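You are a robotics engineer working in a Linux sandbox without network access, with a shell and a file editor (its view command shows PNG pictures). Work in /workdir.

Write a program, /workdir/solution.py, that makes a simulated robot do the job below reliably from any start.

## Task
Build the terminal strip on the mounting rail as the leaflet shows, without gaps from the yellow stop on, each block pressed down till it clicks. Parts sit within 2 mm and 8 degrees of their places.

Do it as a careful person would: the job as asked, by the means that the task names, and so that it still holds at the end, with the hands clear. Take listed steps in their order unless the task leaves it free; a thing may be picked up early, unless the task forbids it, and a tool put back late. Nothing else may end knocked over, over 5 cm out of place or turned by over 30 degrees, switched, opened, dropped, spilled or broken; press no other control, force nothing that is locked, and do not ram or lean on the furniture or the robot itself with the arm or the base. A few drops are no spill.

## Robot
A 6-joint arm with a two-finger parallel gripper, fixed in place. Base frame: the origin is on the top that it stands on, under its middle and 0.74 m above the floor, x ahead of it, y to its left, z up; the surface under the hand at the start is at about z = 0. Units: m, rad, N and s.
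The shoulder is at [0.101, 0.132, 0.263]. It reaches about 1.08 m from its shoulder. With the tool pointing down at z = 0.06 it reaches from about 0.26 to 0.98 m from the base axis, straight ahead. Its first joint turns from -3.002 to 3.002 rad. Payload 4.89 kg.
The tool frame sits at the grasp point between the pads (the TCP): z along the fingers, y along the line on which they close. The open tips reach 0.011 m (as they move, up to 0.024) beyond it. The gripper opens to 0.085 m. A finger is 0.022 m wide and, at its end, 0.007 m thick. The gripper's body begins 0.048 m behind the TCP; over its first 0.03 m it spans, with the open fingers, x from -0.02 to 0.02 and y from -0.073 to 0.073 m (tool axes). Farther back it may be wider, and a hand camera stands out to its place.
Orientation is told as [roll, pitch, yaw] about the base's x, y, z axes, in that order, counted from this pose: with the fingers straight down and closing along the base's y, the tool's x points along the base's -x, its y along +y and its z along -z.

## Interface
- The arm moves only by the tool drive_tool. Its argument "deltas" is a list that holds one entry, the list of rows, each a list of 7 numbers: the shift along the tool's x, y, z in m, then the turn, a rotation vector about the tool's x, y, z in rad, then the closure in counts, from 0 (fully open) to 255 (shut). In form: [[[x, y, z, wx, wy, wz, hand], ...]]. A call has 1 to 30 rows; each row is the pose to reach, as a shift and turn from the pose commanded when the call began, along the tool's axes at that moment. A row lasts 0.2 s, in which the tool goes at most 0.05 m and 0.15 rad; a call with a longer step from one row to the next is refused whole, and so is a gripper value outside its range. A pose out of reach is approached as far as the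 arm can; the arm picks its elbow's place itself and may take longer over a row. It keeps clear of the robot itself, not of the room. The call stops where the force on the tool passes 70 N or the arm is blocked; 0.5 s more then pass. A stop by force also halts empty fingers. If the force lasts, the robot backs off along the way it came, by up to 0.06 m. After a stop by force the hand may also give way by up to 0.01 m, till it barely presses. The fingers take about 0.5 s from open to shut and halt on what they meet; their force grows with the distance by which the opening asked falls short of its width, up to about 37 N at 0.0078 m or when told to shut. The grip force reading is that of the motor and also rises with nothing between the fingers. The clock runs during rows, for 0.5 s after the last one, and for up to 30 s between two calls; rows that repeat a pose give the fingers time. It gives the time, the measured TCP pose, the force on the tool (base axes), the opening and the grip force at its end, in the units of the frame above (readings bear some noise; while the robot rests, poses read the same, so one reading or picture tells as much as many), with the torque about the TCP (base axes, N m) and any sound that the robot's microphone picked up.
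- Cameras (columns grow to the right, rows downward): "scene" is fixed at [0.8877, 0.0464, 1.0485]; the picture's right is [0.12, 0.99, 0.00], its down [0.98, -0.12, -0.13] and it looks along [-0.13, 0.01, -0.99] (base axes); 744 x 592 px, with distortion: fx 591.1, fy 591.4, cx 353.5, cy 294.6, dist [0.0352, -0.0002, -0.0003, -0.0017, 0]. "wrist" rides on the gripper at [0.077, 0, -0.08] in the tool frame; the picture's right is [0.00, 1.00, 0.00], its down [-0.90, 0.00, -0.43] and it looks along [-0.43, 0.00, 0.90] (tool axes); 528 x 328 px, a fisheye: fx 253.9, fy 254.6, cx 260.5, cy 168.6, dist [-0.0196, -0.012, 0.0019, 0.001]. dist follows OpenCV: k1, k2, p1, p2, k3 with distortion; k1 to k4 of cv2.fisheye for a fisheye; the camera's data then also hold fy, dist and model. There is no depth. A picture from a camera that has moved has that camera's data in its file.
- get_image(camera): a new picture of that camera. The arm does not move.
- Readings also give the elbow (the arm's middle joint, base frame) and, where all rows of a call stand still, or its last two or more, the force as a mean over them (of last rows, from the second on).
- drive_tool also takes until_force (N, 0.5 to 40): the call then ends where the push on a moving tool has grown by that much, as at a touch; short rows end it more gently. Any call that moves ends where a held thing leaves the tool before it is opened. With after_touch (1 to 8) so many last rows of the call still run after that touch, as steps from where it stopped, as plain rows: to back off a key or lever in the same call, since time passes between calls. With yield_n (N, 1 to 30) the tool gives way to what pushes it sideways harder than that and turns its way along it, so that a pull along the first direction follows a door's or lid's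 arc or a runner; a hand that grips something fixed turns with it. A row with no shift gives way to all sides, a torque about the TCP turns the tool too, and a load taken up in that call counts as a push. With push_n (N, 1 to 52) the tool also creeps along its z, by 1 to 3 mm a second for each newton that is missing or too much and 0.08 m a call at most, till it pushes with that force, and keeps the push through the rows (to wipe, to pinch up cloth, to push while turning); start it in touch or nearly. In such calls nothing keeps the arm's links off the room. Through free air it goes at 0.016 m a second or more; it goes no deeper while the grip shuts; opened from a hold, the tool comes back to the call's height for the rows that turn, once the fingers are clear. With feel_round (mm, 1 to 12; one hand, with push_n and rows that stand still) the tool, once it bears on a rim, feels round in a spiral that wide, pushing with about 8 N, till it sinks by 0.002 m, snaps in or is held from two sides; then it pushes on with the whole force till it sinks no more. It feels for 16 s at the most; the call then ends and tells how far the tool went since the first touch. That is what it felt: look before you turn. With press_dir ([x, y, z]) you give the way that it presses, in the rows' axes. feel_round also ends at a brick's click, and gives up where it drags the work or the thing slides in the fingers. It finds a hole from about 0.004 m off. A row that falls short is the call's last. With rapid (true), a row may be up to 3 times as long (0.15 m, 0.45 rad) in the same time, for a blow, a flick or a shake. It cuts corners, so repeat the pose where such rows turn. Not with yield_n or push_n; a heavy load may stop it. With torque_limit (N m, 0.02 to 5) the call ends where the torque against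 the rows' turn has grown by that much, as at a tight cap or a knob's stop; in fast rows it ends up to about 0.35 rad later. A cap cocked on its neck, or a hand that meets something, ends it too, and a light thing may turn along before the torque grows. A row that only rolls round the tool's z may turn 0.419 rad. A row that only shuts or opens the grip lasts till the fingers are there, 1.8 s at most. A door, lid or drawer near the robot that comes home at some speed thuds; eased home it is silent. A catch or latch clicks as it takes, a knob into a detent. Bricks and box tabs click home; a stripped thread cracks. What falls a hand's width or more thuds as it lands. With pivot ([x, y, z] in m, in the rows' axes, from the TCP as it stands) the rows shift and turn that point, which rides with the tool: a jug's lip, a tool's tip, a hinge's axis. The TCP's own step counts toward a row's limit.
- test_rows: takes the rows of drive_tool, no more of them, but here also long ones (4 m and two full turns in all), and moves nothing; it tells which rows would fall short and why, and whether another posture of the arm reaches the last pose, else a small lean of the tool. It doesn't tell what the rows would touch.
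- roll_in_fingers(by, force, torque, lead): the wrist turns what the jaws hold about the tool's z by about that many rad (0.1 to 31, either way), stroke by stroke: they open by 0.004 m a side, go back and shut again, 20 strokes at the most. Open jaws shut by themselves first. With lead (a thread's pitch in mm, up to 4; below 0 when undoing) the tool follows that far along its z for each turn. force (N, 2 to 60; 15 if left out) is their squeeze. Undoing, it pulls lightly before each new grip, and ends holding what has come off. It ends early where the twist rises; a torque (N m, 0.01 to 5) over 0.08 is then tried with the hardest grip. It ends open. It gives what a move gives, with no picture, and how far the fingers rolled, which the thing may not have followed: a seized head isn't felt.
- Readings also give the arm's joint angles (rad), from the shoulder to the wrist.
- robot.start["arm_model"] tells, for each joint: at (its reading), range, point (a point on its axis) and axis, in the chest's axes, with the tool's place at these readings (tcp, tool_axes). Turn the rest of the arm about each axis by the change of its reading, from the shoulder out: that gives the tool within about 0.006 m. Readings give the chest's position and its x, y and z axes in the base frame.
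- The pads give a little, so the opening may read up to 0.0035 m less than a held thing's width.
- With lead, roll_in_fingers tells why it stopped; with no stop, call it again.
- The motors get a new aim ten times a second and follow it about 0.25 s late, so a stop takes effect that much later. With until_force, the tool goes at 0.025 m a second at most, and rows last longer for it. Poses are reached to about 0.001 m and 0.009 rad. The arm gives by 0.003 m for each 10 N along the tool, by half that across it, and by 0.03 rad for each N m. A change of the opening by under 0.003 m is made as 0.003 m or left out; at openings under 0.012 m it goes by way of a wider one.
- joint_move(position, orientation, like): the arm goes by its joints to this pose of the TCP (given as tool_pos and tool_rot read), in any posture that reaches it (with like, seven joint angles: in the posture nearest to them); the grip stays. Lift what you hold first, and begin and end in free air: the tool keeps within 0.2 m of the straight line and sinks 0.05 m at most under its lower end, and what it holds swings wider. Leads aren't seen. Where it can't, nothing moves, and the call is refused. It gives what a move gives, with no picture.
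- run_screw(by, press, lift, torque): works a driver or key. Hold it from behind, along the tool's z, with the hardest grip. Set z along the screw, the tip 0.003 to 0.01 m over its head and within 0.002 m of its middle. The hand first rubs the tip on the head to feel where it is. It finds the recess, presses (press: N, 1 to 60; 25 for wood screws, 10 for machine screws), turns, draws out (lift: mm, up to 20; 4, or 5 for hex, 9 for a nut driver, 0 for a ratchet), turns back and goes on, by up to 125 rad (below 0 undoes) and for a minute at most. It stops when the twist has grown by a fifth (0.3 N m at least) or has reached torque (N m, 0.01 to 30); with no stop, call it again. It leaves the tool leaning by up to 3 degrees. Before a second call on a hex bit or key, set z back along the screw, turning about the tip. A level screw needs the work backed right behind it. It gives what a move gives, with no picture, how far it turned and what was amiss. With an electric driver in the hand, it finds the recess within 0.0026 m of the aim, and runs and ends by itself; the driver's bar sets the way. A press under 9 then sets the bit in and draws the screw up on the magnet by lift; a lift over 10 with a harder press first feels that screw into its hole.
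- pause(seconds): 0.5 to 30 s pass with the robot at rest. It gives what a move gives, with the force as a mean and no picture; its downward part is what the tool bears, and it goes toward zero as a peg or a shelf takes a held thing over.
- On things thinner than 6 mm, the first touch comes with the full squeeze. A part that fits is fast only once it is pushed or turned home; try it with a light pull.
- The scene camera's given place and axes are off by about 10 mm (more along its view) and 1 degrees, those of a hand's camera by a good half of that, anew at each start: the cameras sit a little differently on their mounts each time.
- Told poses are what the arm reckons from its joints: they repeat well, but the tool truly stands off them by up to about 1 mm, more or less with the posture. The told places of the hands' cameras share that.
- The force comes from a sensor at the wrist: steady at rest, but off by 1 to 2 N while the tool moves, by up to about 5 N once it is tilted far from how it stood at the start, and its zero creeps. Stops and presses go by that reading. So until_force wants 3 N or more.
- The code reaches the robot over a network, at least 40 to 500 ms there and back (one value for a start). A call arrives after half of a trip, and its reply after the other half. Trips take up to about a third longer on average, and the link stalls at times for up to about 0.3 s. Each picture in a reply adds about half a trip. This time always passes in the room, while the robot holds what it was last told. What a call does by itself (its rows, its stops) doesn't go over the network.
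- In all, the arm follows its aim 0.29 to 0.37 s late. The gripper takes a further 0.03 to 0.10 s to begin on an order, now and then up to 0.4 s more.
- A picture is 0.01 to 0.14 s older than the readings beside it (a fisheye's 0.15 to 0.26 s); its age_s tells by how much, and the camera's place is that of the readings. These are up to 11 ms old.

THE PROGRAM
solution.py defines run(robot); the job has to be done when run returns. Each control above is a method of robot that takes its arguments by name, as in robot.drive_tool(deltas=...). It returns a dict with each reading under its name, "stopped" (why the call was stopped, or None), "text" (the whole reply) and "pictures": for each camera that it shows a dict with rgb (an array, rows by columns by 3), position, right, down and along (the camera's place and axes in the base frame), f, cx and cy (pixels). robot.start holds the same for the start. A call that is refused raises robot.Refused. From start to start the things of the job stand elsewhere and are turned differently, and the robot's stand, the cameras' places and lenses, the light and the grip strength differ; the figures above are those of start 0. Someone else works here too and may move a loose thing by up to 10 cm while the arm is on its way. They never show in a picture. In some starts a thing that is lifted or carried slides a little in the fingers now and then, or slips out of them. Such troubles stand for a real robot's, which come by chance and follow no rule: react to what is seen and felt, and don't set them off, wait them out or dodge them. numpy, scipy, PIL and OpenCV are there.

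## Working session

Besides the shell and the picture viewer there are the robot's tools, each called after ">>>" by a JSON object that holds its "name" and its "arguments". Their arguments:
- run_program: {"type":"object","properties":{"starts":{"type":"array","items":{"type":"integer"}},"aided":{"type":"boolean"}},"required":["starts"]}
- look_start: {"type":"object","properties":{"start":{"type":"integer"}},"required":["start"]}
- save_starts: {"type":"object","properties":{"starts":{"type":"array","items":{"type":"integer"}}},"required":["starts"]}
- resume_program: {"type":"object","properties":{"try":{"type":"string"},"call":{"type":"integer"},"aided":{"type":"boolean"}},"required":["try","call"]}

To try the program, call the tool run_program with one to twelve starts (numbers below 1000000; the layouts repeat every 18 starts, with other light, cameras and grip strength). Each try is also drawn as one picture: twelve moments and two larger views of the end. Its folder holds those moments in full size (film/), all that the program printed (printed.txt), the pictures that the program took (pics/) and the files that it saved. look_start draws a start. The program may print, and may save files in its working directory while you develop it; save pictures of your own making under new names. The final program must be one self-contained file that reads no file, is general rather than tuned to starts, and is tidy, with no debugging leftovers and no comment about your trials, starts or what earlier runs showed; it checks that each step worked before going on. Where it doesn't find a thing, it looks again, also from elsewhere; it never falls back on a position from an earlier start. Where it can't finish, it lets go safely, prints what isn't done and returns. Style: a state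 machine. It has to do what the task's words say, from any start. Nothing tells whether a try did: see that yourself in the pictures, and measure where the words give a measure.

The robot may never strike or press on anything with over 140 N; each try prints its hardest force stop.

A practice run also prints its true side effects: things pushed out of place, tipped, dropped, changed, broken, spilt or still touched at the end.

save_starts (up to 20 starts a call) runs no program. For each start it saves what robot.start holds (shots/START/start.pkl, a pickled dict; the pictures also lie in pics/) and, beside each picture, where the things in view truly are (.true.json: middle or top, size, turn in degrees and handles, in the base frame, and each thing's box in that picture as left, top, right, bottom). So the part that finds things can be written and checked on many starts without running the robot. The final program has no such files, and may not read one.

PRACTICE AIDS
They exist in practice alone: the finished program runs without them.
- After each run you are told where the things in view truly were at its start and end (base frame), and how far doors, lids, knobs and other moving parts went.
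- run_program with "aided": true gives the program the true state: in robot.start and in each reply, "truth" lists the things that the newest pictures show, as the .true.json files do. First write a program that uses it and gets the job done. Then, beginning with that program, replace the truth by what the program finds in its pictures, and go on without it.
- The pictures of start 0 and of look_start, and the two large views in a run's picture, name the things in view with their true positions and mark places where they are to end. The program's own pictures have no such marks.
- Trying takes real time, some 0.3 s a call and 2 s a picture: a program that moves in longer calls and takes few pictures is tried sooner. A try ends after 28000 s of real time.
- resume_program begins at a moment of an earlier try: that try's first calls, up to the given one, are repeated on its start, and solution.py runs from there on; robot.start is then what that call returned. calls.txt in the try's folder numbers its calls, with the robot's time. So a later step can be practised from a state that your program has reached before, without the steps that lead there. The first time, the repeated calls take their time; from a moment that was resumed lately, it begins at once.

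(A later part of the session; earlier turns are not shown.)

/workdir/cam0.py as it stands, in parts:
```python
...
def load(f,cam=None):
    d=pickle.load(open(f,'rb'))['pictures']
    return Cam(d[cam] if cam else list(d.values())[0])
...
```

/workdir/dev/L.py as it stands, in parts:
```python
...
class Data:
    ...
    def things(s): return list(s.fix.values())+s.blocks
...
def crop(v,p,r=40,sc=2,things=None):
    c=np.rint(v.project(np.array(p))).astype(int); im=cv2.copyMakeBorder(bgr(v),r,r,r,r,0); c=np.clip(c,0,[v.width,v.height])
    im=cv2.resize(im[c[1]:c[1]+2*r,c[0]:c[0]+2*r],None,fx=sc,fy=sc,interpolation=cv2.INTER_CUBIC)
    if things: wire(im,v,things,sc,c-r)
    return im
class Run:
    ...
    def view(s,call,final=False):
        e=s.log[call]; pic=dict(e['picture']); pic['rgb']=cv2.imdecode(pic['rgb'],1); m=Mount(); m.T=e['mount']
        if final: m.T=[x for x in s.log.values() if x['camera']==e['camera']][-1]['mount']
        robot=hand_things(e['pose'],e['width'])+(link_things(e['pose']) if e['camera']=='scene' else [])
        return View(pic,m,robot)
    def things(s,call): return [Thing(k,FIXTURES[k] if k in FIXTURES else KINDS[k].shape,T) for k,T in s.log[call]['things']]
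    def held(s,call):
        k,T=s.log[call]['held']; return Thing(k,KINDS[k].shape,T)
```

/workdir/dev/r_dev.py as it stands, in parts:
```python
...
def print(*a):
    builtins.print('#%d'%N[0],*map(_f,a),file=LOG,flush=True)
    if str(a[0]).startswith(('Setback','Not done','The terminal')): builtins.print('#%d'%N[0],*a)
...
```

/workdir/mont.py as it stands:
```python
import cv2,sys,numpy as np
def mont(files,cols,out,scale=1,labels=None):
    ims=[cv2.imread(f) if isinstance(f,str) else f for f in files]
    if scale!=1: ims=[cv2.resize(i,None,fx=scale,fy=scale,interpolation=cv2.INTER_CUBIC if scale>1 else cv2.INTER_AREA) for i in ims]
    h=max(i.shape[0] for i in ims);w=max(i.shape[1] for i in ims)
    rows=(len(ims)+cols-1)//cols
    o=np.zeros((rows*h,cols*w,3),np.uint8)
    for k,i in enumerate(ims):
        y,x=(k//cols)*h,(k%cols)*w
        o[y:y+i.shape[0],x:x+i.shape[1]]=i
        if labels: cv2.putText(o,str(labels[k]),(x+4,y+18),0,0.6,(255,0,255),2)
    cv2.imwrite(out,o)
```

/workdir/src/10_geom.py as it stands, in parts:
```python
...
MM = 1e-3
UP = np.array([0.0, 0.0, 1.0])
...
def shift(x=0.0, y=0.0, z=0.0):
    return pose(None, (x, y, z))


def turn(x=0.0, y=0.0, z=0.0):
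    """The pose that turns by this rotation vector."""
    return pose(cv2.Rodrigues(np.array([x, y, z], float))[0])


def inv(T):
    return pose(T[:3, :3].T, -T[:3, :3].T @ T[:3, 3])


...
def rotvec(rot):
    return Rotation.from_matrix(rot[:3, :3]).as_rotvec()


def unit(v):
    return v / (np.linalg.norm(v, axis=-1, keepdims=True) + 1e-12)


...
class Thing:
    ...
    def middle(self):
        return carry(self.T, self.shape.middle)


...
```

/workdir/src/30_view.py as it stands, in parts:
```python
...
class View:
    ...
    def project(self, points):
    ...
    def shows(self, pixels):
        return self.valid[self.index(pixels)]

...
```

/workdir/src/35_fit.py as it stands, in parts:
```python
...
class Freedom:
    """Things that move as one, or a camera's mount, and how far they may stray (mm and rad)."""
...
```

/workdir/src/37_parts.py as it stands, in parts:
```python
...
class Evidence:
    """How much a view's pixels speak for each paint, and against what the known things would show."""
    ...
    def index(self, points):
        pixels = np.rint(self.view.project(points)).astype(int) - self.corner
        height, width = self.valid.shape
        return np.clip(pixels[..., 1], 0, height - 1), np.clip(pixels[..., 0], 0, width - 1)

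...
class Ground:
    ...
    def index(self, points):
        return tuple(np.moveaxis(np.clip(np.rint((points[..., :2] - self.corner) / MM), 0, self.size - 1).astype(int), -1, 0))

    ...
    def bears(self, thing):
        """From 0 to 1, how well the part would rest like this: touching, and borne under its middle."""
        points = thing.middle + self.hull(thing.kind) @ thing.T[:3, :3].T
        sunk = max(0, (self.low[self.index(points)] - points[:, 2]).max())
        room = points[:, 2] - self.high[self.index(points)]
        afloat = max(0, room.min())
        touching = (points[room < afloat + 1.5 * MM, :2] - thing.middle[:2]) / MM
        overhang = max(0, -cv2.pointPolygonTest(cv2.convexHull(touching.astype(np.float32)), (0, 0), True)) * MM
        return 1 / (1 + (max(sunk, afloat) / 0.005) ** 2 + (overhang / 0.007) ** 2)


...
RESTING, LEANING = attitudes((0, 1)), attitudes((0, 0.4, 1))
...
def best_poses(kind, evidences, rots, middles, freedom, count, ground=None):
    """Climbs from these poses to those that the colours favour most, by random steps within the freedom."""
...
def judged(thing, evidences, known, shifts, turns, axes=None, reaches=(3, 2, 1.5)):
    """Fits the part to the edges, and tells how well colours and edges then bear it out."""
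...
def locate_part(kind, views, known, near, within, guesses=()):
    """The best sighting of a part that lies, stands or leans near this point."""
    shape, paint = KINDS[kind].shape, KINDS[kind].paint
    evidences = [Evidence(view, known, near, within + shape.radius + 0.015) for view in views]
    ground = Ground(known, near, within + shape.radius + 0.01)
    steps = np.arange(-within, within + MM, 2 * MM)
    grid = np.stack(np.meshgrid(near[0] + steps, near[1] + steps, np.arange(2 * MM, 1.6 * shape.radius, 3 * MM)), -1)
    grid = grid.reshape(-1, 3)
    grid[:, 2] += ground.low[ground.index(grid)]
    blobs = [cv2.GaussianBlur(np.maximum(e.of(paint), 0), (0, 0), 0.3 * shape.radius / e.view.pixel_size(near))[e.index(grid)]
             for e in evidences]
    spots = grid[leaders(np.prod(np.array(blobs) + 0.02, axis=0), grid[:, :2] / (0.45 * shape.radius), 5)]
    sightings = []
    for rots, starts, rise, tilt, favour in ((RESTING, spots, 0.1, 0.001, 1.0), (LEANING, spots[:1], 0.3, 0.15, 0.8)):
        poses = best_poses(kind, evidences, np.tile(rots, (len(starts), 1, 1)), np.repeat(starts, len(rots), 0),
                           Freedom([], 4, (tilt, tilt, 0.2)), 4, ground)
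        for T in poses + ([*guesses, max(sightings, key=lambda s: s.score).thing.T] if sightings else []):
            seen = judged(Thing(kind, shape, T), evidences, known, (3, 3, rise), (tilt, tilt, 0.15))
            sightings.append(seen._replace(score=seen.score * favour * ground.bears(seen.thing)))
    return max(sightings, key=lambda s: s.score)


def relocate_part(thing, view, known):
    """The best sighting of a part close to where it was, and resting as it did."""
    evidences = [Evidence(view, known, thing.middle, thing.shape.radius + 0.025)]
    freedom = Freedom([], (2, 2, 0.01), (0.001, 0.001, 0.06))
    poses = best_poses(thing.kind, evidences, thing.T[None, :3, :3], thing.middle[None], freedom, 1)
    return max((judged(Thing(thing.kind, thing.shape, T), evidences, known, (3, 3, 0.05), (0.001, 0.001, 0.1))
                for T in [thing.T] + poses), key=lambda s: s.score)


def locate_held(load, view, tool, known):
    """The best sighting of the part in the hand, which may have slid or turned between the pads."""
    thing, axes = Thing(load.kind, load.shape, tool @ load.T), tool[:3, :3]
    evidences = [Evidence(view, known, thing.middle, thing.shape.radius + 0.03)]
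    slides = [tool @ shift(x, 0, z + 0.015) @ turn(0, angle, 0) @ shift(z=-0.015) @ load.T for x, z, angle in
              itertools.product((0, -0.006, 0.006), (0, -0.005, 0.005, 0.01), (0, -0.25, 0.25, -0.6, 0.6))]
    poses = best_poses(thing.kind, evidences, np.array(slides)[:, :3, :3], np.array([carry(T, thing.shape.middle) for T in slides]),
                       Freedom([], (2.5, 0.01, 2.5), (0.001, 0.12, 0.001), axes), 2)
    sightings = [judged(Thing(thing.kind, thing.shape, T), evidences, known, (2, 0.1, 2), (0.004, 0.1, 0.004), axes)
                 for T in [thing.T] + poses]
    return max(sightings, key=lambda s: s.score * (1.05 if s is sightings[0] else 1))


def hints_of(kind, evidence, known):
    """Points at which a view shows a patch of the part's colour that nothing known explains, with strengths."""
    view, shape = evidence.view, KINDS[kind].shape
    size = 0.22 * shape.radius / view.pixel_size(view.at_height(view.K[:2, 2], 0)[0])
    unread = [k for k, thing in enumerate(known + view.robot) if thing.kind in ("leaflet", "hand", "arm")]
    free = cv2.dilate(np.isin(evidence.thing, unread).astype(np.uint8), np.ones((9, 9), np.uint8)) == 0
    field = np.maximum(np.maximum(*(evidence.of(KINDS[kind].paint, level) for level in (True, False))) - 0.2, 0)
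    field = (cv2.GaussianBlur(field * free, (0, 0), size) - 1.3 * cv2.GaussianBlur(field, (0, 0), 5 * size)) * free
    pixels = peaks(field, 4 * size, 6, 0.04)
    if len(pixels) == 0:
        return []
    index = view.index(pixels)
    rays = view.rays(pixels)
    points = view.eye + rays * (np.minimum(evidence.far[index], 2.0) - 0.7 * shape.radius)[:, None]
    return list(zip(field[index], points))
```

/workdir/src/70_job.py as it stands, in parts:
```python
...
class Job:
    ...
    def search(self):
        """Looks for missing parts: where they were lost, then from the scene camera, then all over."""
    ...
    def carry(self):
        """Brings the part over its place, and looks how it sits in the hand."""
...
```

>>> {"name": "run_program", "arguments": {"starts": [0,1,9,12,13,16,17,23], "aided": true}}

```text
start 0: the program ran to its end; ended at 597 s after 369 calls; force stops 0; side effects: none; picture: runs/019_start0/film.png
truly, at the start (base frame, m): jumper bridge middle [0.441, -0.195, 0.014], turned 70.0 degrees; white group marker middle [0.646, -0.019, 0.009], turned 57.0 degrees; jumper bridge middle [0.767, 0.192, 0.014], turned -69.0 degrees; yellow group marker middle [0.885, 0.421, 0.015], turned -147.0 degrees; end stop middle [0.482, -0.122, 0.03], turned 57.0 degrees; grey terminal middle [0.531, -0.049, 0.033], turned 57.0 degrees; grey terminal middle [0.587, -0.138, 0.033], turned 57.0 degrees; grey terminal middle [0.796, 0.316, 0.033], turned 45.0 degrees; earth terminal middle [0.507, -0.085, 0.033], turned 57.0 degrees; partition plate middle [0.863, 0.247, 0.037], turned 45.0 degrees; red terminal middle [0.611, -0.102, 0.033], turned 57.0 degrees; red terminal middle [0.765, 0.285, 0.033], turned 45.0 degrees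; blue terminal middle [0.555, -0.012, 0.033], turned 57.0 degrees; blue terminal middle [0.827, 0.347, 0.033], turned 45.0 degrees; earth terminal middle [0.859, 0.377, 0.033], turned 45.0 degrees; end stop middle [0.895, 0.278, 0.03], turned 45.0 degrees
truly, at the end (base frame, m): jumper bridge middle [0.688, 0.108, 0.072], turned 45.0 degrees; white group marker middle [0.638, 0.058, 0.067], turned 45.0 degrees; jumper bridge middle [0.705, 0.125, 0.072], turned 45.0 degrees; yellow group marker middle [0.726, 0.145, 0.067], turned -135.0 degrees; end stop middle [0.726, 0.146, 0.044], turned -135.0 degrees; grey terminal middle [0.654, 0.074, 0.046], turned 44.0 degrees; grey terminal middle [0.663, 0.083, 0.046], turned 45.0 degrees; grey terminal middle [0.646, 0.066, 0.046], turned 45.0 degrees; earth terminal middle [0.718, 0.138, 0.046], turned 45.0 degrees; partition plate middle [0.677, 0.098, 0.051], turned 45.0 degrees; red terminal middle [0.692, 0.112, 0.046], turned 45.0 degrees; red terminal middle [0.683, 0.103, 0.046], turned 45.0 degrees; blue terminal middle [0.709, 0.129, 0.046], turned 45.0 degrees; blue terminal middle [0.7, 0.121, 0.046], turned 45.0 degrees; earth terminal middle [0.672, 0.092, 0.046], turned 45.0 degrees; end stop middle [0.638, 0.058, 0.044], turned 45.0 degrees
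#369 The terminal strip is built.

start 1: the program ran to its end; ended at 178 s after 85 calls; force stops 0; side effects: strip stop is still touched; picture: runs/019_start1/film.png
truly, at the start (base frame, m): jumper bridge middle [0.755, 0.691, 0.011], turned 35.0 degrees; white group marker middle [0.643, 0.452, 0.015], turned -167.0 degrees; jumper bridge middle [0.416, 0.248, 0.014], turned -36.0 degrees; yellow group marker middle [0.482, 0.301, 0.013], turned 135.0 degrees; end stop middle [0.705, 0.661, 0.03], turned -134.0 degrees; grey terminal middle [0.644, 0.598, 0.033], turned -134.0 degrees; grey terminal middle [0.605, 0.696, 0.033], turned -134.0 degrees; grey terminal middle [0.363, 0.161, 0.033], turned -157.0 degrees; earth terminal middle [0.674, 0.63, 0.033], turned -134.0 degrees; partition plate middle [0.326, 0.249, 0.037], turned -157.0 degrees; red terminal middle [0.574, 0.664, 0.033], turned -134.0 degrees; red terminal middle [0.404, 0.178, 0.033], turned -157.0 degrees; blue terminal middle [0.613, 0.566, 0.033], turned -134.0 degrees; blue terminal middle [0.323, 0.144, 0.033], turned -157.0 degrees; earth terminal middle [0.282, 0.127, 0.033], turned -157.0 degrees; end stop middle [0.286, 0.232, 0.03], turned -157.0 degrees
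truly, at the end (base frame, m): jumper bridge middle [0.755, 0.691, 0.011], turned 35.0 degrees; white group marker middle [0.643, 0.452, 0.015], turned -167.0 degrees; jumper bridge middle [0.416, 0.248, 0.014], turned -36.0 degrees; yellow group marker middle [0.393, 0.524, 0.015], turned 180.0 degrees; end stop middle [0.705, 0.661, 0.03], turned -134.0 degrees; grey terminal middle [0.644, 0.598, 0.033], turned -134.0 degrees; grey terminal middle [0.605, 0.696, 0.033], turned -134.0 degrees; grey terminal middle [0.363, 0.161, 0.033], turned -157.0 degrees; earth terminal middle [0.674, 0.63, 0.033], turned -134.0 degrees; partition plate middle [0.326, 0.249, 0.037], turned -157.0 degrees; red terminal middle [0.574, 0.664, 0.033], turned -134.0 degrees; red terminal middle [0.404, 0.178, 0.033], turned -157.0 degrees; blue terminal middle [0.613, 0.566, 0.033], turned -134.0 degrees; blue terminal middle [0.323, 0.144, 0.033], turned -157.0 degrees; earth terminal middle [0.282, 0.127, 0.033], turned -157.0 degrees; end stop middle [0.564, 0.438, 0.106], turned -136.0 degrees
#70 Setback: the end stop met something on its way down
#77 Setback: the end stop met something on its way down
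#84 Setback: the end stop met something on its way down
#85 Not done

start 9: the program ran to its end; ended at 423 s after 258 calls; force stops 0; side effects: strip blue is still touched; picture: runs/019_start9/film.png
truly, at the start (base frame, m): jumper bridge middle [0.668, 0.66, 0.014], turned 80.0 degrees; white group marker middle [0.865, 0.527, 0.015], turned 107.0 degrees; jumper bridge middle [0.518, 0.449, 0.014], turned 32.0 degrees; yellow group marker middle [0.63, 0.371, 0.013], turned 142.0 degrees; end stop middle [0.787, 0.549, 0.03], turned -133.0 degrees; grey terminal middle [0.727, 0.485, 0.033], turned -133.0 degrees; grey terminal middle [0.686, 0.583, 0.033], turned -133.0 degrees; grey terminal middle [0.523, 0.143, 0.033], turned -108.0 degrees; earth terminal middle [0.757, 0.517, 0.033], turned -133.0 degrees; partition plate middle [0.432, 0.172, 0.037], turned -108.0 degrees; red terminal middle [0.656, 0.55, 0.033], turned -133.0 degrees; red terminal middle [0.536, 0.185, 0.033], turned -108.0 degrees; blue terminal middle [0.697, 0.453, 0.033], turned -133.0 degrees; blue terminal middle [0.509, 0.101, 0.033], turned -108.0 degrees; earth terminal middle [0.496, 0.059, 0.033], turned -108.0 degrees; end stop middle [0.418, 0.13, 0.03], turned -108.0 degrees
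truly, at the end (base frame, m): jumper bridge middle [0.668, 0.66, 0.014], turned 80.0 degrees; white group marker middle [0.865, 0.527, 0.015], turned 107.0 degrees; jumper bridge middle [0.518, 0.449, 0.014], turned 32.0 degrees; yellow group marker middle [0.376, 0.432, 0.005], turned -46.0 degrees; end stop middle [0.787, 0.549, 0.03], turned -133.0 degrees; grey terminal middle [0.583, 0.385, 0.046], turned -135.0 degrees; grey terminal middle [0.574, 0.377, 0.046], turned -135.0 degrees; grey terminal middle [0.592, 0.394, 0.046], turned -135.0 degrees; earth terminal middle [0.757, 0.517, 0.033], turned -133.0 degrees; partition plate middle [0.56, 0.362, 0.051], turned -135.0 degrees; red terminal middle [0.546, 0.348, 0.046], turned -135.0 degrees; red terminal middle [0.554, 0.356, 0.046], turned -135.0 degrees; blue terminal middle [0.697, 0.453, 0.033], turned -133.0 degrees; blue terminal middle [0.537, 0.339, 0.114], turned -135.0 degrees; earth terminal middle [0.566, 0.368, 0.046], turned -135.0 degrees; end stop middle [0.6, 0.402, 0.044], turned -135.0 degrees
#243 Setback: the blue terminal met something on its way down
#250 Setback: the blue terminal met something on its way down
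#257 Setback: the blue terminal met something on its way down
#258 Not done

start 12: the program ran to its end; ended at 281 s after 153 calls; force stops 0; side effects: strip green is still touched; picture: runs/019_start12/film.png
truly, at the start (base frame, m): jumper bridge middle [0.496, -0.352, 0.004], turned -139.0 degrees; white group marker middle [0.573, -0.458, 0.015], turned -170.0 degrees; jumper bridge middle [1.036, -0.228, 0.014], turned 20.0 degrees; yellow group marker middle [0.541, -0.282, 0.013], turned 26.0 degrees; end stop middle [0.3, -0.284, 0.03], turned -5.0 degrees; grey terminal middle [0.387, -0.291, 0.033], turned -5.0 degrees; grey terminal middle [0.336, -0.383, 0.033], turned -5.0 degrees; grey terminal middle [0.872, -0.172, 0.033], turned 3.0 degrees; earth terminal middle [0.344, -0.288, 0.033], turned -5.0 degrees; partition plate middle [0.877, -0.267, 0.037], turned 3.0 degrees; red terminal middle [0.38, -0.387, 0.033], turned -5.0 degrees; red terminal middle [0.828, -0.174, 0.033], turned 3.0 degrees; blue terminal middle [0.431, -0.295, 0.033], turned -5.0 degrees; blue terminal middle [0.916, -0.169, 0.033], turned 3.0 degrees; earth terminal middle [0.96, -0.167, 0.033], turned 3.0 degrees; end stop middle [0.921, -0.265, 0.03], turned 3.0 degrees
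truly, at the end (base frame, m): jumper bridge middle [0.496, -0.352, 0.004], turned -139.0 degrees; white group marker middle [0.573, -0.458, 0.015], turned -170.0 degrees; jumper bridge middle [1.036, -0.228, 0.014], turned 20.0 degrees; yellow group marker middle [0.541, -0.282, 0.013], turned 26.0 degrees; end stop middle [0.3, -0.284, 0.03], turned -5.0 degrees; grey terminal middle [0.615, -0.31, 0.046], turned 0.0 degrees; grey terminal middle [0.628, -0.31, 0.046], turned 1.0 degrees; grey terminal middle [0.603, -0.31, 0.046], turned 0.0 degrees; earth terminal middle [0.64, -0.309, 0.114], turned 0.0 degrees; partition plate middle [0.877, -0.267, 0.037], turned 3.0 degrees; red terminal middle [0.38, -0.387, 0.033], turned -5.0 degrees; red terminal middle [0.828, -0.174, 0.033], turned 3.0 degrees; blue terminal middle [0.431, -0.295, 0.033], turned -5.0 degrees; blue terminal middle [0.916, -0.169, 0.033], turned 3.0 degrees; earth terminal middle [0.96, -0.167, 0.033], turned 3.0 degrees; end stop middle [0.592, -0.31, 0.044], turned 0.0 degrees
#138 Setback: the earth terminal met something on its way down
#145 Setback: the earth terminal met something on its way down
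#152 Setback: the earth terminal met something on its way down
#153 Not done

start 13: the program ran to its end; ended at 670 s after 378 calls; force stops 0; side effects: none; picture: runs/019_start13/film.png
truly, at the start (base frame, m): jumper bridge middle [0.881, -0.265, 0.014], turned -52.0 degrees; white group marker middle [0.848, -0.445, 0.013], turned 114.0 degrees; jumper bridge middle [0.499, -0.375, 0.022], turned 113.0 degrees; yellow group marker middle [0.509, -0.427, 0.015], turned 135.0 degrees; end stop middle [0.807, -0.509, 0.03], turned 159.0 degrees; grey terminal middle [0.725, -0.478, 0.033], turned 159.0 degrees; grey terminal middle [0.8, -0.404, 0.033], turned 159.0 degrees; grey terminal middle [0.239, -0.476, 0.033], turned 146.0 degrees; earth terminal middle [0.766, -0.494, 0.033], turned 159.0 degrees; partition plate middle [0.293, -0.397, 0.037], turned 146.0 degrees; red terminal middle [0.759, -0.388, 0.033], turned 159.0 degrees; red terminal middle [0.276, -0.501, 0.033], turned 146.0 degrees; blue terminal middle [0.684, -0.462, 0.033], turned 159.0 degrees; blue terminal middle [0.203, -0.451, 0.033], turned 146.0 degrees; earth terminal middle [0.167, -0.426, 0.033], turned 146.0 degrees; end stop middle [0.257, -0.372, 0.03], turned 146.0 degrees
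truly, at the end (base frame, m): jumper bridge middle [0.464, -0.34, 0.072], turned 0.0 degrees; white group marker middle [0.558, -0.34, 0.067], turned -179.0 degrees; jumper bridge middle [0.488, -0.34, 0.072], turned -1.0 degrees; yellow group marker middle [0.434, -0.34, 0.067], turned -180.0 degrees; end stop middle [0.434, -0.34, 0.044], turned -180.0 degrees; grey terminal middle [0.535, -0.34, 0.046], turned -180.0 degrees; grey terminal middle [0.523, -0.34, 0.046], turned -180.0 degrees; grey terminal middle [0.547, -0.34, 0.046], turned -180.0 degrees; earth terminal middle [0.445, -0.34, 0.046], turned -180.0 degrees; partition plate middle [0.502, -0.34, 0.051], turned -180.0 degrees; red terminal middle [0.482, -0.34, 0.046], turned -180.0 degrees; red terminal middle [0.494, -0.34, 0.046], turned -179.0 degrees; blue terminal middle [0.457, -0.34, 0.046], turned -180.0 degrees; blue terminal middle [0.47, -0.34, 0.046], turned -180.0 degrees; earth terminal middle [0.51, -0.34, 0.046], turned -180.0 degrees; end stop middle [0.558, -0.34, 0.044], turned -179.0 degrees
#378 The terminal strip is built.

start 16: the program ran to its end; ended at 659 s after 378 calls; force stops 0; side effects: none; picture: runs/019_start16/film.png
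truly, at the start (base frame, m): jumper bridge middle [0.713, 0.687, 0.014], turned 1.0 degrees; white group marker middle [0.644, 0.322, 0.005], turned 133.0 degrees; jumper bridge middle [0.593, 0.133, 0.014], turned 170.0 degrees; yellow group marker middle [0.266, 0.283, 0.015], turned 64.0 degrees; end stop middle [0.834, 0.505, 0.03], turned -151.0 degrees; grey terminal middle [0.757, 0.462, 0.033], turned -151.0 degrees; grey terminal middle [0.748, 0.567, 0.033], turned -151.0 degrees; grey terminal middle [0.527, 0.125, 0.033], turned -120.0 degrees; earth terminal middle [0.795, 0.483, 0.033], turned -151.0 degrees; partition plate middle [0.444, 0.174, 0.037], turned -120.0 degrees; red terminal middle [0.71, 0.546, 0.033], turned -151.0 degrees; red terminal middle [0.549, 0.163, 0.033], turned -120.0 degrees; blue terminal middle [0.719, 0.44, 0.033], turned -151.0 degrees; blue terminal middle [0.504, 0.088, 0.033], turned -120.0 degrees; earth terminal middle [0.482, 0.05, 0.033], turned -120.0 degrees; end stop middle [0.422, 0.136, 0.03], turned -120.0 degrees
truly, at the end (base frame, m): jumper bridge middle [0.533, 0.335, 0.072], turned -135.0 degrees; white group marker middle [0.6, 0.402, 0.067], turned -135.0 degrees; jumper bridge middle [0.55, 0.352, 0.072], turned 45.0 degrees; yellow group marker middle [0.512, 0.314, 0.067], turned -135.0 degrees; end stop middle [0.512, 0.314, 0.044], turned -135.0 degrees; grey terminal middle [0.583, 0.385, 0.046], turned -135.0 degrees; grey terminal middle [0.575, 0.377, 0.046], turned -135.0 degrees; grey terminal middle [0.592, 0.394, 0.046], turned -135.0 degrees; earth terminal middle [0.52, 0.322, 0.046], turned -135.0 degrees; partition plate middle [0.56, 0.362, 0.051], turned -135.0 degrees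; red terminal middle [0.546, 0.348, 0.046], turned -135.0 degrees; red terminal middle [0.554, 0.356, 0.046], turned -135.0 degrees; blue terminal middle [0.528, 0.33, 0.046], turned -135.0 degrees; blue terminal middle [0.537, 0.339, 0.046], turned -135.0 degrees; earth terminal middle [0.566, 0.368, 0.046], turned -135.0 degrees; end stop middle [0.6, 0.402, 0.044], turned -135.0 degrees
#378 The terminal strip is built.

start 17: the program ran to its end; ended at 635 s after 388 calls; force stops 0; side effects: none; picture: runs/019_start17/film.png
truly, at the start (base frame, m): jumper bridge middle [0.472, 0.129, 0.011], turned -15.0 degrees; white group marker middle [0.675, 0.027, 0.015], turned -9.0 degrees; jumper bridge middle [0.601, -0.247, 0.014], turned 91.0 degrees; yellow group marker middle [0.546, -0.22, 0.015], turned -11.0 degrees; end stop middle [0.513, 0.09, 0.03], turned -39.0 degrees; grey terminal middle [0.581, 0.034, 0.033], turned -39.0 degrees; grey terminal middle [0.487, -0.012, 0.033], turned -39.0 degrees; grey terminal middle [0.927, -0.253, 0.033], turned -33.0 degrees; earth terminal middle [0.547, 0.062, 0.033], turned -39.0 degrees; partition plate middle [0.874, -0.333, 0.037], turned -33.0 degrees; red terminal middle [0.521, -0.04, 0.033], turned -39.0 degrees; red terminal middle [0.89, -0.229, 0.033], turned -33.0 degrees; blue terminal middle [0.615, 0.006, 0.033], turned -39.0 degrees; blue terminal middle [0.964, -0.276, 0.033], turned -33.0 degrees; earth terminal middle [1.0, -0.3, 0.033], turned -33.0 degrees; end stop middle [0.911, -0.357, 0.03], turned -33.0 degrees
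truly, at the end (base frame, m): jumper bridge middle [0.69, -0.209, 0.072], turned -45.0 degrees; white group marker middle [0.623, -0.143, 0.067], turned -45.0 degrees; jumper bridge middle [0.674, -0.192, 0.072], turned -45.0 degrees; yellow group marker middle [0.712, -0.231, 0.067], turned 135.0 degrees; end stop middle [0.624, -0.143, 0.044], turned -45.0 degrees; grey terminal middle [0.632, -0.15, 0.046], turned -45.0 degrees; grey terminal middle [0.64, -0.159, 0.046], turned -45.0 degrees; grey terminal middle [0.649, -0.168, 0.046], turned 135.0 degrees; earth terminal middle [0.657, -0.176, 0.046], turned -45.0 degrees; partition plate middle [0.663, -0.182, 0.051], turned -45.0 degrees; red terminal middle [0.678, -0.197, 0.046], turned -45.0 degrees; red terminal middle [0.669, -0.188, 0.046], turned -45.0 degrees; blue terminal middle [0.686, -0.205, 0.046], turned -45.0 degrees; blue terminal middle [0.695, -0.214, 0.046], turned -45.0 degrees; earth terminal middle [0.704, -0.222, 0.046], turned 135.0 degrees; end stop middle [0.712, -0.23, 0.044], turned 135.0 degrees
#388 The terminal strip is built.

start 23: the program ran to its end; ended at 2043 s after 966 calls; force stops 0; side effects: none; picture: runs/019_start23/film.png
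truly, at the start (base frame, m): jumper bridge middle [0.276, -0.812, 0.014], turned -118.0 degrees; white group marker middle [0.29, -0.574, 0.015], turned -137.0 degrees; jumper bridge middle [0.337, -0.451, 0.014], turned -163.0 degrees; yellow group marker middle [0.422, -0.337, 0.015], turned -55.0 degrees; end stop middle [0.464, -0.868, 0.03], turned 95.0 degrees; grey terminal middle [0.456, -0.78, 0.033], turned 95.0 degrees; grey terminal middle [0.555, -0.816, 0.033], turned 95.0 degrees; grey terminal middle [0.34, -0.306, 0.033], turned 124.0 degrees; earth terminal middle [0.46, -0.824, 0.033], turned 95.0 degrees; partition plate middle [0.419, -0.252, 0.037], turned 124.0 degrees; red terminal middle [0.552, -0.772, 0.033], turned 95.0 degrees; red terminal middle [0.365, -0.342, 0.033], turned 124.0 degrees; blue terminal middle [0.452, -0.737, 0.033], turned 95.0 degrees; blue terminal middle [0.315, -0.27, 0.033], turned 124.0 degrees; earth terminal middle [0.29, -0.234, 0.033], turned 124.0 degrees; end stop middle [0.394, -0.216, 0.03], turned 124.0 degrees
truly, at the end (base frame, m): jumper bridge middle [0.276, -0.812, 0.014], turned -118.0 degrees; white group marker middle [0.29, -0.574, 0.015], turned -137.0 degrees; jumper bridge middle [0.337, -0.451, 0.014], turned -163.0 degrees; yellow group marker middle [0.431, -0.356, 0.005], turned -84.0 degrees; end stop middle [0.464, -0.868, 0.03], turned 95.0 degrees; grey terminal middle [0.41, -0.585, 0.046], turned 90.0 degrees; grey terminal middle [0.41, -0.572, 0.046], turned 90.0 degrees; grey terminal middle [0.41, -0.597, 0.046], turned 90.0 degrees; earth terminal middle [0.46, -0.824, 0.033], turned 95.0 degrees; partition plate middle [0.427, -0.346, 0.011], turned 91.0 degrees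; red terminal middle [0.552, -0.772, 0.033], turned 95.0 degrees; red terminal middle [0.365, -0.343, 0.033], turned 124.0 degrees; blue terminal middle [0.452, -0.737, 0.033], turned 95.0 degrees; blue terminal middle [0.315, -0.27, 0.033], turned 124.0 degrees; earth terminal middle [0.41, -0.56, 0.046], turned -90.0 degrees; end stop middle [0.41, -0.608, 0.044], turned 90.0 degrees
#154 Setback: the move was stopped: stopped in row 4: the held thing left the tool; the commanded pose is now the measured one
#198 Setback: cannot find the partition plate
#254 Setback: cannot find the partition plate
#305 Setback: cannot find the partition plate
#355 Setback: cannot find the partition plate
#408 Setback: cannot find the partition plate
#459 Setback: cannot find the partition plate
#508 Setback: cannot find the partition plate
#559 Setback: cannot find the partition plate
#608 Setback: cannot find the partition plate
#663 Setback: cannot find the partition plate
#711 Setback: cannot find the partition plate
#758 Setback: cannot find the partition plate
#809 Setback: cannot find the partition plate
#858 Setback: cannot find the partition plate
#915 Setback: cannot find the partition plate
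#966 Setback: cannot find the partition plate
#966 Not done
```

```bash
cd /workdir; cat > dev/lg.sh <<'EOF'
#!/bin/bash
# lg.sh RUN from to
awk -v a=$2 -v b=$3 '{n=substr($1,2)+0} (n>=a&&n<=b)' /workdir/runs/$1/log.txt | grep -v STATE | sed 's/stopped in row \([0-9]*\): the force on the tool changed.*\] F/touch row \1 F/; s/terminal//; s/  */ /g' | cut -c1-${4:-150}
EOF
chmod +x dev/lg.sh; dev/lg.sh 019_start1 40 71; echo; dev/lg.sh 019_start9 232 244; echo; dev/lg.sh 019_start12 127 139; echo;  dev/lg.sh 019_start23 150 198; for s in 0 1 9 12 13 16 17 23; do grep INHAND runs/019_start$s/log.txt | python3 -c "
import sys,re
for l in sys.stdin:
    v=[float(x) for x in re.search(r'\[(.*)\]',l)[1].split()]; t=l.split()[-2:]
    if max(map(abs,v))>2 or abs(int(t[0])-int(t[1]))>2: print($s,l.strip())
"; done
```

```text
#41 examined white marker [0.643 0.452 0.014] [-0.001 -0. 1. ] 0.000488 0.691 0.653
#43 inspect yellow marker [-0.268 -0.043 -0.004] 0.011 0.000574 0.895 0.802
#43 plan yellow marker 38 [21.16 0. 32.46] 0.787 0.785 15.3 [0.397 0.524 0. ]
#46 gripped 37.8 [0.37 0.9 0.43]
#47 INHAND yellow group marker [-1.3 -1. 0.1] tilt 90 90
#51 INHAND yellow group marker [ 1.2 -0.3 4.4] tilt 2 0
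#51 held yellow marker [-3.1 -0.02 15.3 ] [-0. 0.435 0.001] 0.000228 0.898 0.581
#53 down 1 [ 0.17 -0.67 2.62] [0.06 0.11 2.16]
#58 TRUTH yellow group marker [0.393, 0.524, 0.015] 180 0
#58 inspect end stop [-0.275 -0.224 -0.004] 0.0156 0.000543 0.758 0.716
#58 plan end stop 28 [-4.98 0. 54.94] 0.261 0.26 2.48 [0.565 0.438 0.022]
#61 gripped 28.1 [-0.14 0.24 0.76]
#62 INHAND end stop [ 0.5 -0.3 0. ] tilt 0 0
#66 INHAND end stop [ 0.1 -0.1 4.6] tilt 0 0
#66 held end stop [-3.54 0.01 7.67] [-0. -0.013 -0. ] 0.000314 0.724 0.604
#70 reply 156 ["touch row 2 F [0.1, 0.9, 0.1] w 0.0281
#70 Setback: the end stop met something on its way down

#234 gripped 27.9 [ 0.3 -0.09 0.74]
#235 INHAND blue [-0.2 0.6 -0.5] tilt 0 0
#239 INHAND blue [0.3 0. 4.5] tilt 0 0
#239 held blue [-0.13 -0.03 5.13] [-0.002 -0.009 0.001] 0.000742 0.86 0.642
#243 reply 400 ["touch row 2 F [0.4, 0.0, 1.1] w 0.0279
#243 Setback: the blue met something on its way down

#129 gripped 28.1 [ 0.01 -0.1 1.27]
#130 INHAND earth [-0.2 0.5 -0.6] tilt 0 0
#134 INHAND earth [ 0.5 0.1 -0.6] tilt 0 0
#134 held earth [0.322 0.16 0.49 ] [-0. -0.01 -0.002] 0.000853 0.853 0.709
#138 reply 258 ["touch row 2 F [0.4, -0.2, 0.9] w 0.0281
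#138 Setback: the earth met something on its way down

#150 gripped 34 [0.2 0.13 0.49]
#151 INHAND partition plate [ 0.4 0.4 -0.3] tilt 0 0
#154 reply 325 ['stopped in row 4: the held thing left the tool; the commanded pose is now the measured one'] F [0.1, -0.5, 0.2] w 0
#154 Setback: the move was stopped: stopped in row 4: the held thing left the tool; the commanded pose is now the measured one
#158 TRUTH yellow group marker [0.431, -0.356, 0.005] -84 90
#158 TRUTH partition plate [0.427, -0.346, 0.011] 91 91
#158 hint orange 0.528 [ 0.427 -0.35 0.024]
#160 glimpse partition plate [ 0.429 -0.336 0.031] 0.00028 0.549 0.349
#162 examined partition plate [ 0.424 -0.347 0.024] [0.931 0.289 0.224] 0.000206 0.743 0.23
#164 hint orange 0.0526 [ 0.431 -0.579 0.083]
#166 glimpse partition plate [ 0.389 -0.586 0.084] 2.61e-06 -0.0568 0.345
#170 hint orange 0.0708 [ 0.533 -0.781 0.068]
#172 glimpse partition plate [ 0.554 -0.765 0.077] 0 -0.749 0.159
#176 hint orange 0.0687 [ 0.581 -0.76 0.065]
#178 glimpse partition plate [ 0.582 -0.789 0.037] 0 -0.755 0.244
#180 hint orange 0.0536 [ 0.277 -0.826 0.053]
#182 glimpse partition plate [ 0.284 -0.835 0.029] 0 -0.766 0.0148
#184 hint orange 0.0456 [ 0.442 -0.598 0.076]
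#186 glimpse partition plate [ 0.448 -0.615 0.084] 0 -0.654 0.129
#196 hint orange 0.0427 [ 0.35 -0.345 0.067]
#198 glimpse partition plate [ 0.399 -0.347 0.047] 2.06e-06 0.261 0.0914
#198 Setback: cannot find the partition plate
0 #357    INHAND yellow group marker [ 0.9 -0.3 -2.4] tilt 1 0
1 #51    INHAND yellow group marker [ 1.2 -0.3  4.4] tilt 2 0
1 #66    INHAND end stop [ 0.1 -0.1  4.6] tilt 0 0
1 #73    INHAND end stop [0.2 0.3 4.3] tilt 0 1
1 #80    INHAND end stop [-2.3  0.2 10. ] tilt 1 0
9 #220    INHAND red terminal [-0.1  0.5  3.6] tilt 0 0
9 #239    INHAND blue terminal [0.3 0.  4.5] tilt 0 0
9 #246    INHAND blue terminal [0.2 0.  5.3] tilt 0 0
9 #253    INHAND blue terminal [0.  0.  5.5] tilt 0 0
12 #141    INHAND earth terminal [ 0.7 -0.3  5.3] tilt 1 0
12 #148    INHAND earth terminal [0.2 0.2 4.8] tilt 1 0
23 #51    INHAND end stop [1.1 0.2 3.2] tilt 0 0
```

```bash
cd /workdir; python - <<'EOF'
p='src/37_parts.py'; s=open(p).read()
a=s.index("def locate_held"); b=s.index("def hints_of")
s=s[:a]+'''def locate_held(load, view, tool, known, way):
    """The best sighting of the part in the hand, which may have slid this way (tool axes), or turned.

    The wrist camera cannot tell a shift along its line of sight, so the part is given no freedom to spare.
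    """
    axes = tool[:3, :3] @ np.c_[np.cross((0, 1, 0), way), (0, 1, 0), way]
    evidences = [Evidence(view, known, carry(tool, load.middle), load.shape.radius + 0.03)]
    pads = shift(z=0.017)

    def tried(slide, angle, play):
        T = tool @ shift(*slide * MM * way) @ pads @ turn(0, angle, 0) @ inv(pads) @ load.T
        seen = judged(Thing(load.kind, load.shape, T), evidences, known, (0.01, 0.01, 1), (1e-4, play, 1e-4), axes, (2, 1.5))
        return seen._replace(score=seen.support + 0.3 * seen.fill - 0.004 * abs(slide) - 0.12 * (angle != 0))

    sightings = [tried(slide, 0, 1e-4) for slide in (0, -2, 2, 4, 6, 8, 10, 12.5, 15)]
    if max(s.support for s in sightings) < 0.55:
        sightings += [tried(slide, angle, 0.05) for slide in (0, 3, 6) for angle in np.arange(-0.7, 0.8, 0.2)]
    return max(sightings, key=lambda s: s.score)


'''+s[b:]
open(p,'w').write(s)
EOF
cat > dev/t_held.py <<'EOF'
from L import *
import collections
res=collections.defaultdict(list); t0=time.time(); n=0
for name in sys.argv[1:]:
    r=Run(name)
    for c,e in r.log.items():
        if not e['held'] or not e['truth']: continue
        h=r.held(c); tool=e['pose']; m=carry(tool,h.middle); t=min(e['truth'],key=lambda t:np.linalg.norm(m-t['centre']))
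        way=unit((-UP@tool[:3,:3])*[1,0,1])
        s=locate_held(h,r.view(c),tool,r.things(c),way); n+=1
        err=(s.thing.middle-t['centre'])@tool[:3,:3]/MM; true=(t['centre']-m)@tool[:3,:3]/MM; ang=rotvec(inv(tool)@s.thing.T@inv(h.T))[1]
        low=m[2]<0.07
        res[h.kind,round(e['width']/5),low].append([err[0],err[2],s.support,s.fill])
        if abs(err[2])>2 or abs(err[0])>2 or abs(ang)>0.03 or abs(true[2])>2 or s.support<0.4: print(name,c,h.kind,'low' if low else 'hover','true',true.round(1),'err',err.round(1),'ang %.2f sup %.2f fill %.2f'%(ang,s.support,s.fill))
for k in sorted(res):
    a=np.array(res[k]); print(k,len(a),'z err mean %.1f sd %.1f'%(a[:,1].mean(),a[:,1].std()),'sup min %.2f med %.2f fill min %.2f'%(a[:,2].min(),np.median(a[:,2]),a[:,3].min()))
print((time.time()-t0)/n)
EOF
python dev/t_held.py 019_start0 019_start1 019_start9 019_start12 019_start13 019_start16 019_start17 019_start23 018_start4
```

```text
019_start0 52 end stop hover true [ 0.2 -0.6  0.7] err [-0.2  0.6 -2.8] ang -0.00 sup 0.41 fill 0.71
019_start0 152 partition plate low true [ 1.2 -1.2  1.1] err [-2.7  1.2 -2. ] ang -0.09 sup 0.35 fill 0.97
019_start0 156 partition plate hover true [ 0.6 -1.2  1. ] err [-0.6  1.2 -1. ] ang -0.00 sup 0.39 fill 0.95
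019_start0 277 end stop low true [1.2 0.3 0.3] err [-2.6 -0.3 -1.5] ang -0.06 sup 0.53 fill 0.86
019_start0 316 jumper low true [-0.8 -0.  -0.1] err [-5.9  0.   4. ] ang -0.69 sup 0.42 fill 0.44
019_start0 320 jumper hover true [ 1.4 -1.4 -0.2] err [-6.4  1.4 -0.1] ang -0.52 sup 0.55 fill 0.31
019_start0 357 yellow marker hover true [ 0.9 -0.3 -2.4] err [-1.4  0.3  0.8] ang -0.00 sup 0.53 fill 0.93
019_start1 47 yellow marker low true [-1.3 -1.   0.1] err [-5.5  1.  -0.4] ang -0.68 sup 0.47 fill -0.00
019_start1 51 yellow marker hover true [ 1.2 -0.3  4.4] err [-1.5  0.3 -4.9] ang -0.18 sup 0.60 fill 0.40
019_start1 66 end stop hover true [ 0.1 -0.1  4.6] err [-0.9  0.1 -1.8] ang -0.00 sup 0.50 fill 0.61
019_start1 73 end stop hover true [0.2 0.3 4.3] err [-0.8 -0.3 -1.9] ang -0.00 sup 0.50 fill 0.60
019_start1 80 end stop hover true [-2.3  0.2 10. ] err [-3.9 -0.2 -5.7] ang -0.35 sup 0.69 fill 0.72
019_start9 111 grey terminal low true [ 0.1 -0.4 -0.6] err [-0.1  0.4  2.1] ang 0.00 sup 0.58 fill 0.23
019_start9 220 red terminal hover true [-0.1  0.5  3.6] err [ 0.1 -0.5  0.3] ang -0.00 sup 0.59 fill 0.85
019_start9 239 blue terminal hover true [0.3 0.  4.5] err [-0.3 -0.   0.3] ang -0.00 sup 0.63 fill 0.86
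019_start9 246 blue terminal hover true [0.2 0.  5.3] err [-0.2 -0.  -0.4] ang -0.00 sup 0.53 fill 0.87
019_start9 253 blue terminal hover true [-0.  -0.   5.5] err [ 0.   0.  -0.4] ang -0.00 sup 0.56 fill 0.87
019_start12 48 end stop low true [ 0.8 -0.4 -0.6] err [-2.4  0.4  1.5] ang -0.08 sup 0.49 fill 0.86
019_start12 141 earth terminal hover true [ 0.7 -0.3  5.3] err [-0.7  0.3  1. ] ang -0.00 sup 0.51 fill 0.83
019_start12 148 earth terminal hover true [0.2 0.2 4.8] err [-0.2 -0.2  1.2] ang -0.00 sup 0.64 fill 0.84
019_start13 70 end stop hover true [-0.3 -0.1  0. ] err [-1.2  0.1  0.8] ang -0.03 sup 0.67 fill 0.73
019_start13 127 grey terminal low true [-0.5 -0.3 -1. ] err [0.5 0.3 2.8] ang 0.00 sup 0.59 fill 0.24
019_start13 168 partition plate low true [-0.1  0.  -0.6] err [ 0.1 -0.   0.2] ang -0.00 sup 0.35 fill 0.87
019_start13 289 end stop low true [-0.5  0.6 -0.7] err [ 0.5 -0.6  0.3] ang 0.00 sup 0.39 fill 0.57
019_start13 327 jumper low true [-0.4 -0.3  0. ] err [-6.1  0.3  2. ] ang -0.76 sup 0.55 fill 0.37
019_start13 332 jumper hover true [-0.6  0.3  0.5] err [-0.4 -0.3  0.4] ang -0.08 sup 0.63 fill 0.28
019_start13 350 white marker hover true [ 0.2  0.  -1. ] err [-2.9 -0.   3.8] ang 0.00 sup 0.83 fill -0.04
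019_start16 311 jumper low true [0.  0.4 0.2] err [-4.7 -0.4  3.1] ang -0.49 sup 0.59 fill 0.46
019_start16 333 white marker hover true [-0.1  0.4 -0. ] err [ 0.1 -0.4  0.6] ang 0.00 sup 0.34 fill 0.54
019_start17 48 end stop low true [ 0.7 -0.2 -0.7] err [-0.7  0.2  2.5] ang 0.00 sup 0.43 fill 0.80
019_start17 336 jumper low true [ 0.2 -0.8 -0.3] err [-1.3  0.8 -0.1] ang -0.10 sup 0.68 fill 0.01
019_start17 340 jumper hover true [-0.8 -0.3 -0.6] err [-5.4  0.3  0. ] ang -0.31 sup 0.59 fill 0.28
019_start17 353 white marker low true [-0.9 -0.8 -0.6] err [ 8.1  0.8 -0.5] ang 0.49 sup 0.39 fill 0.09
019_start17 372 yellow marker low true [-0.6  0.4 -0.5] err [-6.7 -0.4  5.6] ang -0.57 sup 0.68 fill 0.66
019_start23 51 end stop hover true [1.1 0.2 3.2] err [-1.  -0.2  0.5] ang -0.00 sup 0.68 fill 0.78
019_start23 71 grey terminal hover true [-0.3  0.3 -0.8] err [ 0.3 -0.3 -0.2] ang -0.00 sup 0.38 fill 0.55
019_start23 113 grey terminal hover true [ 0.3  0.1 -0.2] err [-0.5 -0.1  0.8] ang 0.00 sup 0.38 fill 0.47
018_start4 229 blue terminal low true [-1.  -1.2 -0.9] err [1.  1.2 2.1] ang 0.00 sup 0.58 fill 0.83
018_start4 274 earth terminal hover true [0.1 0.1 0.3] err [-2.4 -0.1  2.1] ang 0.00 sup 0.67 fill 0.63
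018_start4 316 end stop low true [-1.8 -1.1 -0.5] err [0.4 1.1 0.1] ang -0.09 sup 0.44 fill 0.66
018_start4 320 end stop hover true [-1.7 -0.3 -1.2] err [-0.   0.3  1.9] ang -0.07 sup 0.46 fill 0.80
018_start4 337 jumper low true [ 0.2 -0.5  0.3] err [-1.1  0.5  0.2] ang -0.05 sup 0.46 fill 0.24
018_start4 355 jumper low true [-0.5  1.1  0.1] err [-2.5 -1.1  2. ] ang -0.28 sup 0.50 fill 0.34
018_start4 360 jumper hover true [-0.1 -0.8  0.4] err [ 0.1  0.8 -0.6] ang -0.00 sup 0.35 fill 0.29
018_start4 374 white marker low true [-1.1 -0.5 -0.6] err [1.1 0.5 0.6] ang -0.00 sup 0.30 fill 0.26
018_start4 378 white marker hover true [-0.8 -0.3 -0.4] err [ 0.8  0.3 -0.2] ang 0.00 sup 0.32 fill 0.01
('blue terminal', 6, np.False_) 13 z err mean 0.2 sd 0.5 sup min 0.47 med 0.60 fill min 0.74
('blue terminal', 6, np.True_) 11 z err mean 0.9 sd 0.5 sup min 0.43 med 0.57 fill min 0.65
('earth terminal', 6, np.False_) 15 z err mean 0.4 sd 0.6 sup min 0.41 med 0.67 fill min 0.74
('earth terminal', 6, np.True_) 14 z err mean 0.7 sd 0.6 sup min 0.42 med 0.66 fill min 0.65
('earth terminal', 11, np.False_) 1 z err mean 2.1 sd 0.0 sup min 0.67 med 0.67 fill min 0.63
('earth terminal', 11, np.True_) 1 z err mean 0.1 sd 0.0 sup min 0.65 med 0.65 fill min 0.59
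('end stop', 6, np.False_) 16 z err mean -0.4 sd 1.9 sup min 0.41 med 0.59 fill min 0.60
('end stop', 6, np.True_) 14 z err mean 0.3 sd 1.0 sup min 0.39 med 0.53 fill min 0.57
('grey terminal', 6, np.False_) 24 z err mean 0.3 sd 0.7 sup min 0.38 med 0.52 fill min 0.42
('grey terminal', 6, np.True_) 24 z err mean 1.0 sd 0.8 sup min 0.41 med 0.58 fill min -0.02
('jumper', 2, np.False_) 12 z err mean 0.0 sd 0.7 sup min 0.35 med 0.58 fill min 0.11
('jumper', 2, np.True_) 12 z err mean 1.1 sd 1.3 sup min 0.40 med 0.48 fill min 0.01
('partition plate', 7, np.False_) 6 z err mean -0.0 sd 0.7 sup min 0.39 med 0.56 fill min 0.94
('partition plate', 7, np.True_) 7 z err mean -0.3 sd 0.7 sup min 0.35 med 0.54 fill min 0.83
('red terminal', 6, np.False_) 12 z err mean 0.1 sd 0.7 sup min 0.45 med 0.61 fill min 0.71
('red terminal', 6, np.True_) 12 z err mean 0.7 sd 0.7 sup min 0.43 med 0.59 fill min 0.63
('white marker', 2, np.False_) 2 z err mean -0.4 sd 0.2 sup min 0.32 med 0.40 fill min 0.01
('white marker', 2, np.True_) 2 z err mean 0.1 sd 0.5 sup min 0.30 med 0.35 fill min 0.09
('white marker', 8, np.False_) 4 z err mean 1.3 sd 1.4 sup min 0.34 med 0.74 fill min -0.04
('white marker', 8, np.True_) 4 z err mean -0.3 sd 0.7 sup min 0.55 med 0.66 fill min 0.31
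('yellow marker', 2, np.False_) 4 z err mean 0.2 sd 0.1 sup min 0.56 med 0.71 fill min 0.50
('yellow marker', 2, np.True_) 4 z err mean 2.3 sd 1.9 sup min 0.56 med 0.69 fill min 0.52
('yellow marker', 8, np.False_) 3 z err mean -1.1 sd 2.7 sup min 0.53 med 0.60 fill min 0.40
('yellow marker', 8, np.True_) 3 z err mean 0.0 sd 0.5 sup min 0.47 med 0.60 fill min -0.00
0.388633347641338
```

```bash
cd /workdir; python - <<'EOF'
p='src/37_parts.py'; s=open(p).read()
a=s.index("def locate_held"); b=s.index("def hints_of")
s=s[:a]+'''def locate_held(load, view, tool, known, way):
    """The best sighting of the part in the hand, which may have slid this way (tool axes).

    The wrist camera hardly shows a shift along its line of sight, so only that one way is left free.
    """
    axes = tool[:3, :3] @ np.c_[np.cross((0, 1, 0), way), (0, 1, 0), way]
    evidences = [Evidence(view, known, carry(tool, load.middle), load.shape.radius + 0.03)]
    sightings = []
    for slide in (0, -2, 2, 4, 6, 8, 10, 12.5, 15):
        thing = Thing(load.kind, load.shape, tool @ shift(*slide * MM * way) @ load.T)
        seen = judged(thing, evidences, known, (0.01, 0.01, 1), 1e-4, axes, (2, 1.5))
        sightings.append(seen._replace(score=seen.support + 0.3 * seen.fill - 0.005 * abs(slide)))
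    return max(sightings, key=lambda s: s.score)


'''+s[b:]
a=s.index("    sightings = []\n    for rots, starts, rise"); b=s.index("def relocate_part")
s=s[:a]+'''    sightings = []

    def attempt(poses, rise, tilt, favour):
        for T in poses:
            seen = judged(Thing(kind, shape, T), evidences, known, (3, 3, rise), (tilt, tilt, 0.15), reaches=(4, 3, 2, 1.5))
            sightings.append(seen._replace(score=seen.score * favour * ground.bears(seen.thing)))
        return max(sightings, key=lambda s: s.score)

    def starts(rots, middles, tilt, ground):
        return best_poses(kind, evidences, np.tile(rots, (len(middles), 1, 1)), np.repeat(middles, len(rots), 0),
                          Freedom([], 4, (tilt, tilt, 0.2)), 4, ground)

    best = attempt(starts(RESTING, spots, 0.001, ground), 0.1, 0.001, 1.0)
    best = attempt([best.thing.T, *guesses, *starts(LEANING, spots[:1], 0.15, ground)], 0.3, 0.15, 0.8)
    if len(views) > 1:
        afloat = starts(LEANING, spots[:1], 0.15, None) if best.support < 0.6 else []
        best = attempt([best.thing.T, *afloat], 4, 0.15, 0.78)
    return best


'''+s[b:]
s=s.replace('''        return 1 / (1 + (max(sunk, afloat) / 0.005) ** 2 + (overhang / 0.007) ** 2)''','''        return (0.6 + 0.4 / (1 + (afloat / 0.004) ** 2 + (overhang / 0.006) ** 2)) / (1 + (sunk / 0.005) ** 2)''')
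s=s.replace('''"""From 0 to 1, how well the part would rest like this: touching, and borne under its middle."""''','''"""From 0 to 1, how likely the part is to rest like this. It may lie on something unknown."""''')
open(p,'w').write(s)
EOF
cat > dev/t.py <<'EOF'
from L import *
r=Run('019_start23'); vs=[r.view(160),r.view(162)]; known=r.things(160)
v=r.view(158)
for t in known[4:]:
    if v.shows(v.project(t.middle)):
        s=relocate_part(t,v,[k for k in known if k is not t]); print(t.kind,t.middle,np.array(s[1:]),(s.thing.middle-t.middle)*1000)
known=[t for t in known if t.kind!='yellow marker']
t0=time.time()
g=locate_part('partition plate',vs[:1],known,np.array([0.427,-0.35,0.024]),0.025); print(time.time()-t0)
s=locate_part('partition plate',vs,known,g.thing.middle,0.02,[g.thing.T]); print(time.time()-t0)
for x in (g,s): print(x.thing.middle*1000,x.thing.T[2,:3],np.array(x[1:]))
cv2.imwrite('v/a.png',np.hstack([crop(v,s.thing.middle,70,2,[x.thing]) for x in (g,s) for v in vs]))
EOF
python dev/t.py
```

```text
end stop [ 0.41 -0.61  0.04] [ 0.   -0.73  0.08] [-0.57  0.   -0.  ]
grey terminal [ 0.41 -0.6   0.05] [ 0.   -0.14  0.68] [ 0.2   0.31 -0.01]
grey terminal [ 0.41 -0.58  0.05] [ 0.   -0.2   0.71] [ 0.05 -0.13 -0.  ]
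grey terminal [ 0.41 -0.57  0.05] [ 0.   -0.31  0.64] [-0.23  0.55 -0.  ]
earth terminal [ 0.41 -0.56  0.05] [0.   0.76 0.81] [ 0.26 -0.15  0.01]
red terminal [ 0.36 -0.34  0.03] [0.   0.56 0.68] [-0.06  0.09 -0.01]
blue terminal [ 0.31 -0.27  0.03] [0.   0.63 0.64] [ 0.55  0.16 -0.  ]
jumper [ 0.34 -0.45  0.01] [0.   0.58 0.86] [-0.18 -0.79 -0.01]
yellow marker [ 0.42 -0.34  0.01] [0.   0.38 0.06] [-2.76 -1.16  0.  ]
jumper [ 0.28 -0.81  0.01] [0.   0.08 0.76] [-0.34 -1.88  0.  ]
white marker [ 0.29 -0.57  0.01] [0.   0.29 0.74] [-1.32 -1.19 -0.  ]
0.5497214794158936
1.473862648010254
[ 427.21 -347.29    9.52] [ 1. -0.  0.] [0.   0.96 0.67]
[ 427.32 -346.6     9.55] [ 1. -0.  0.] [0.   0.97 0.66]
```

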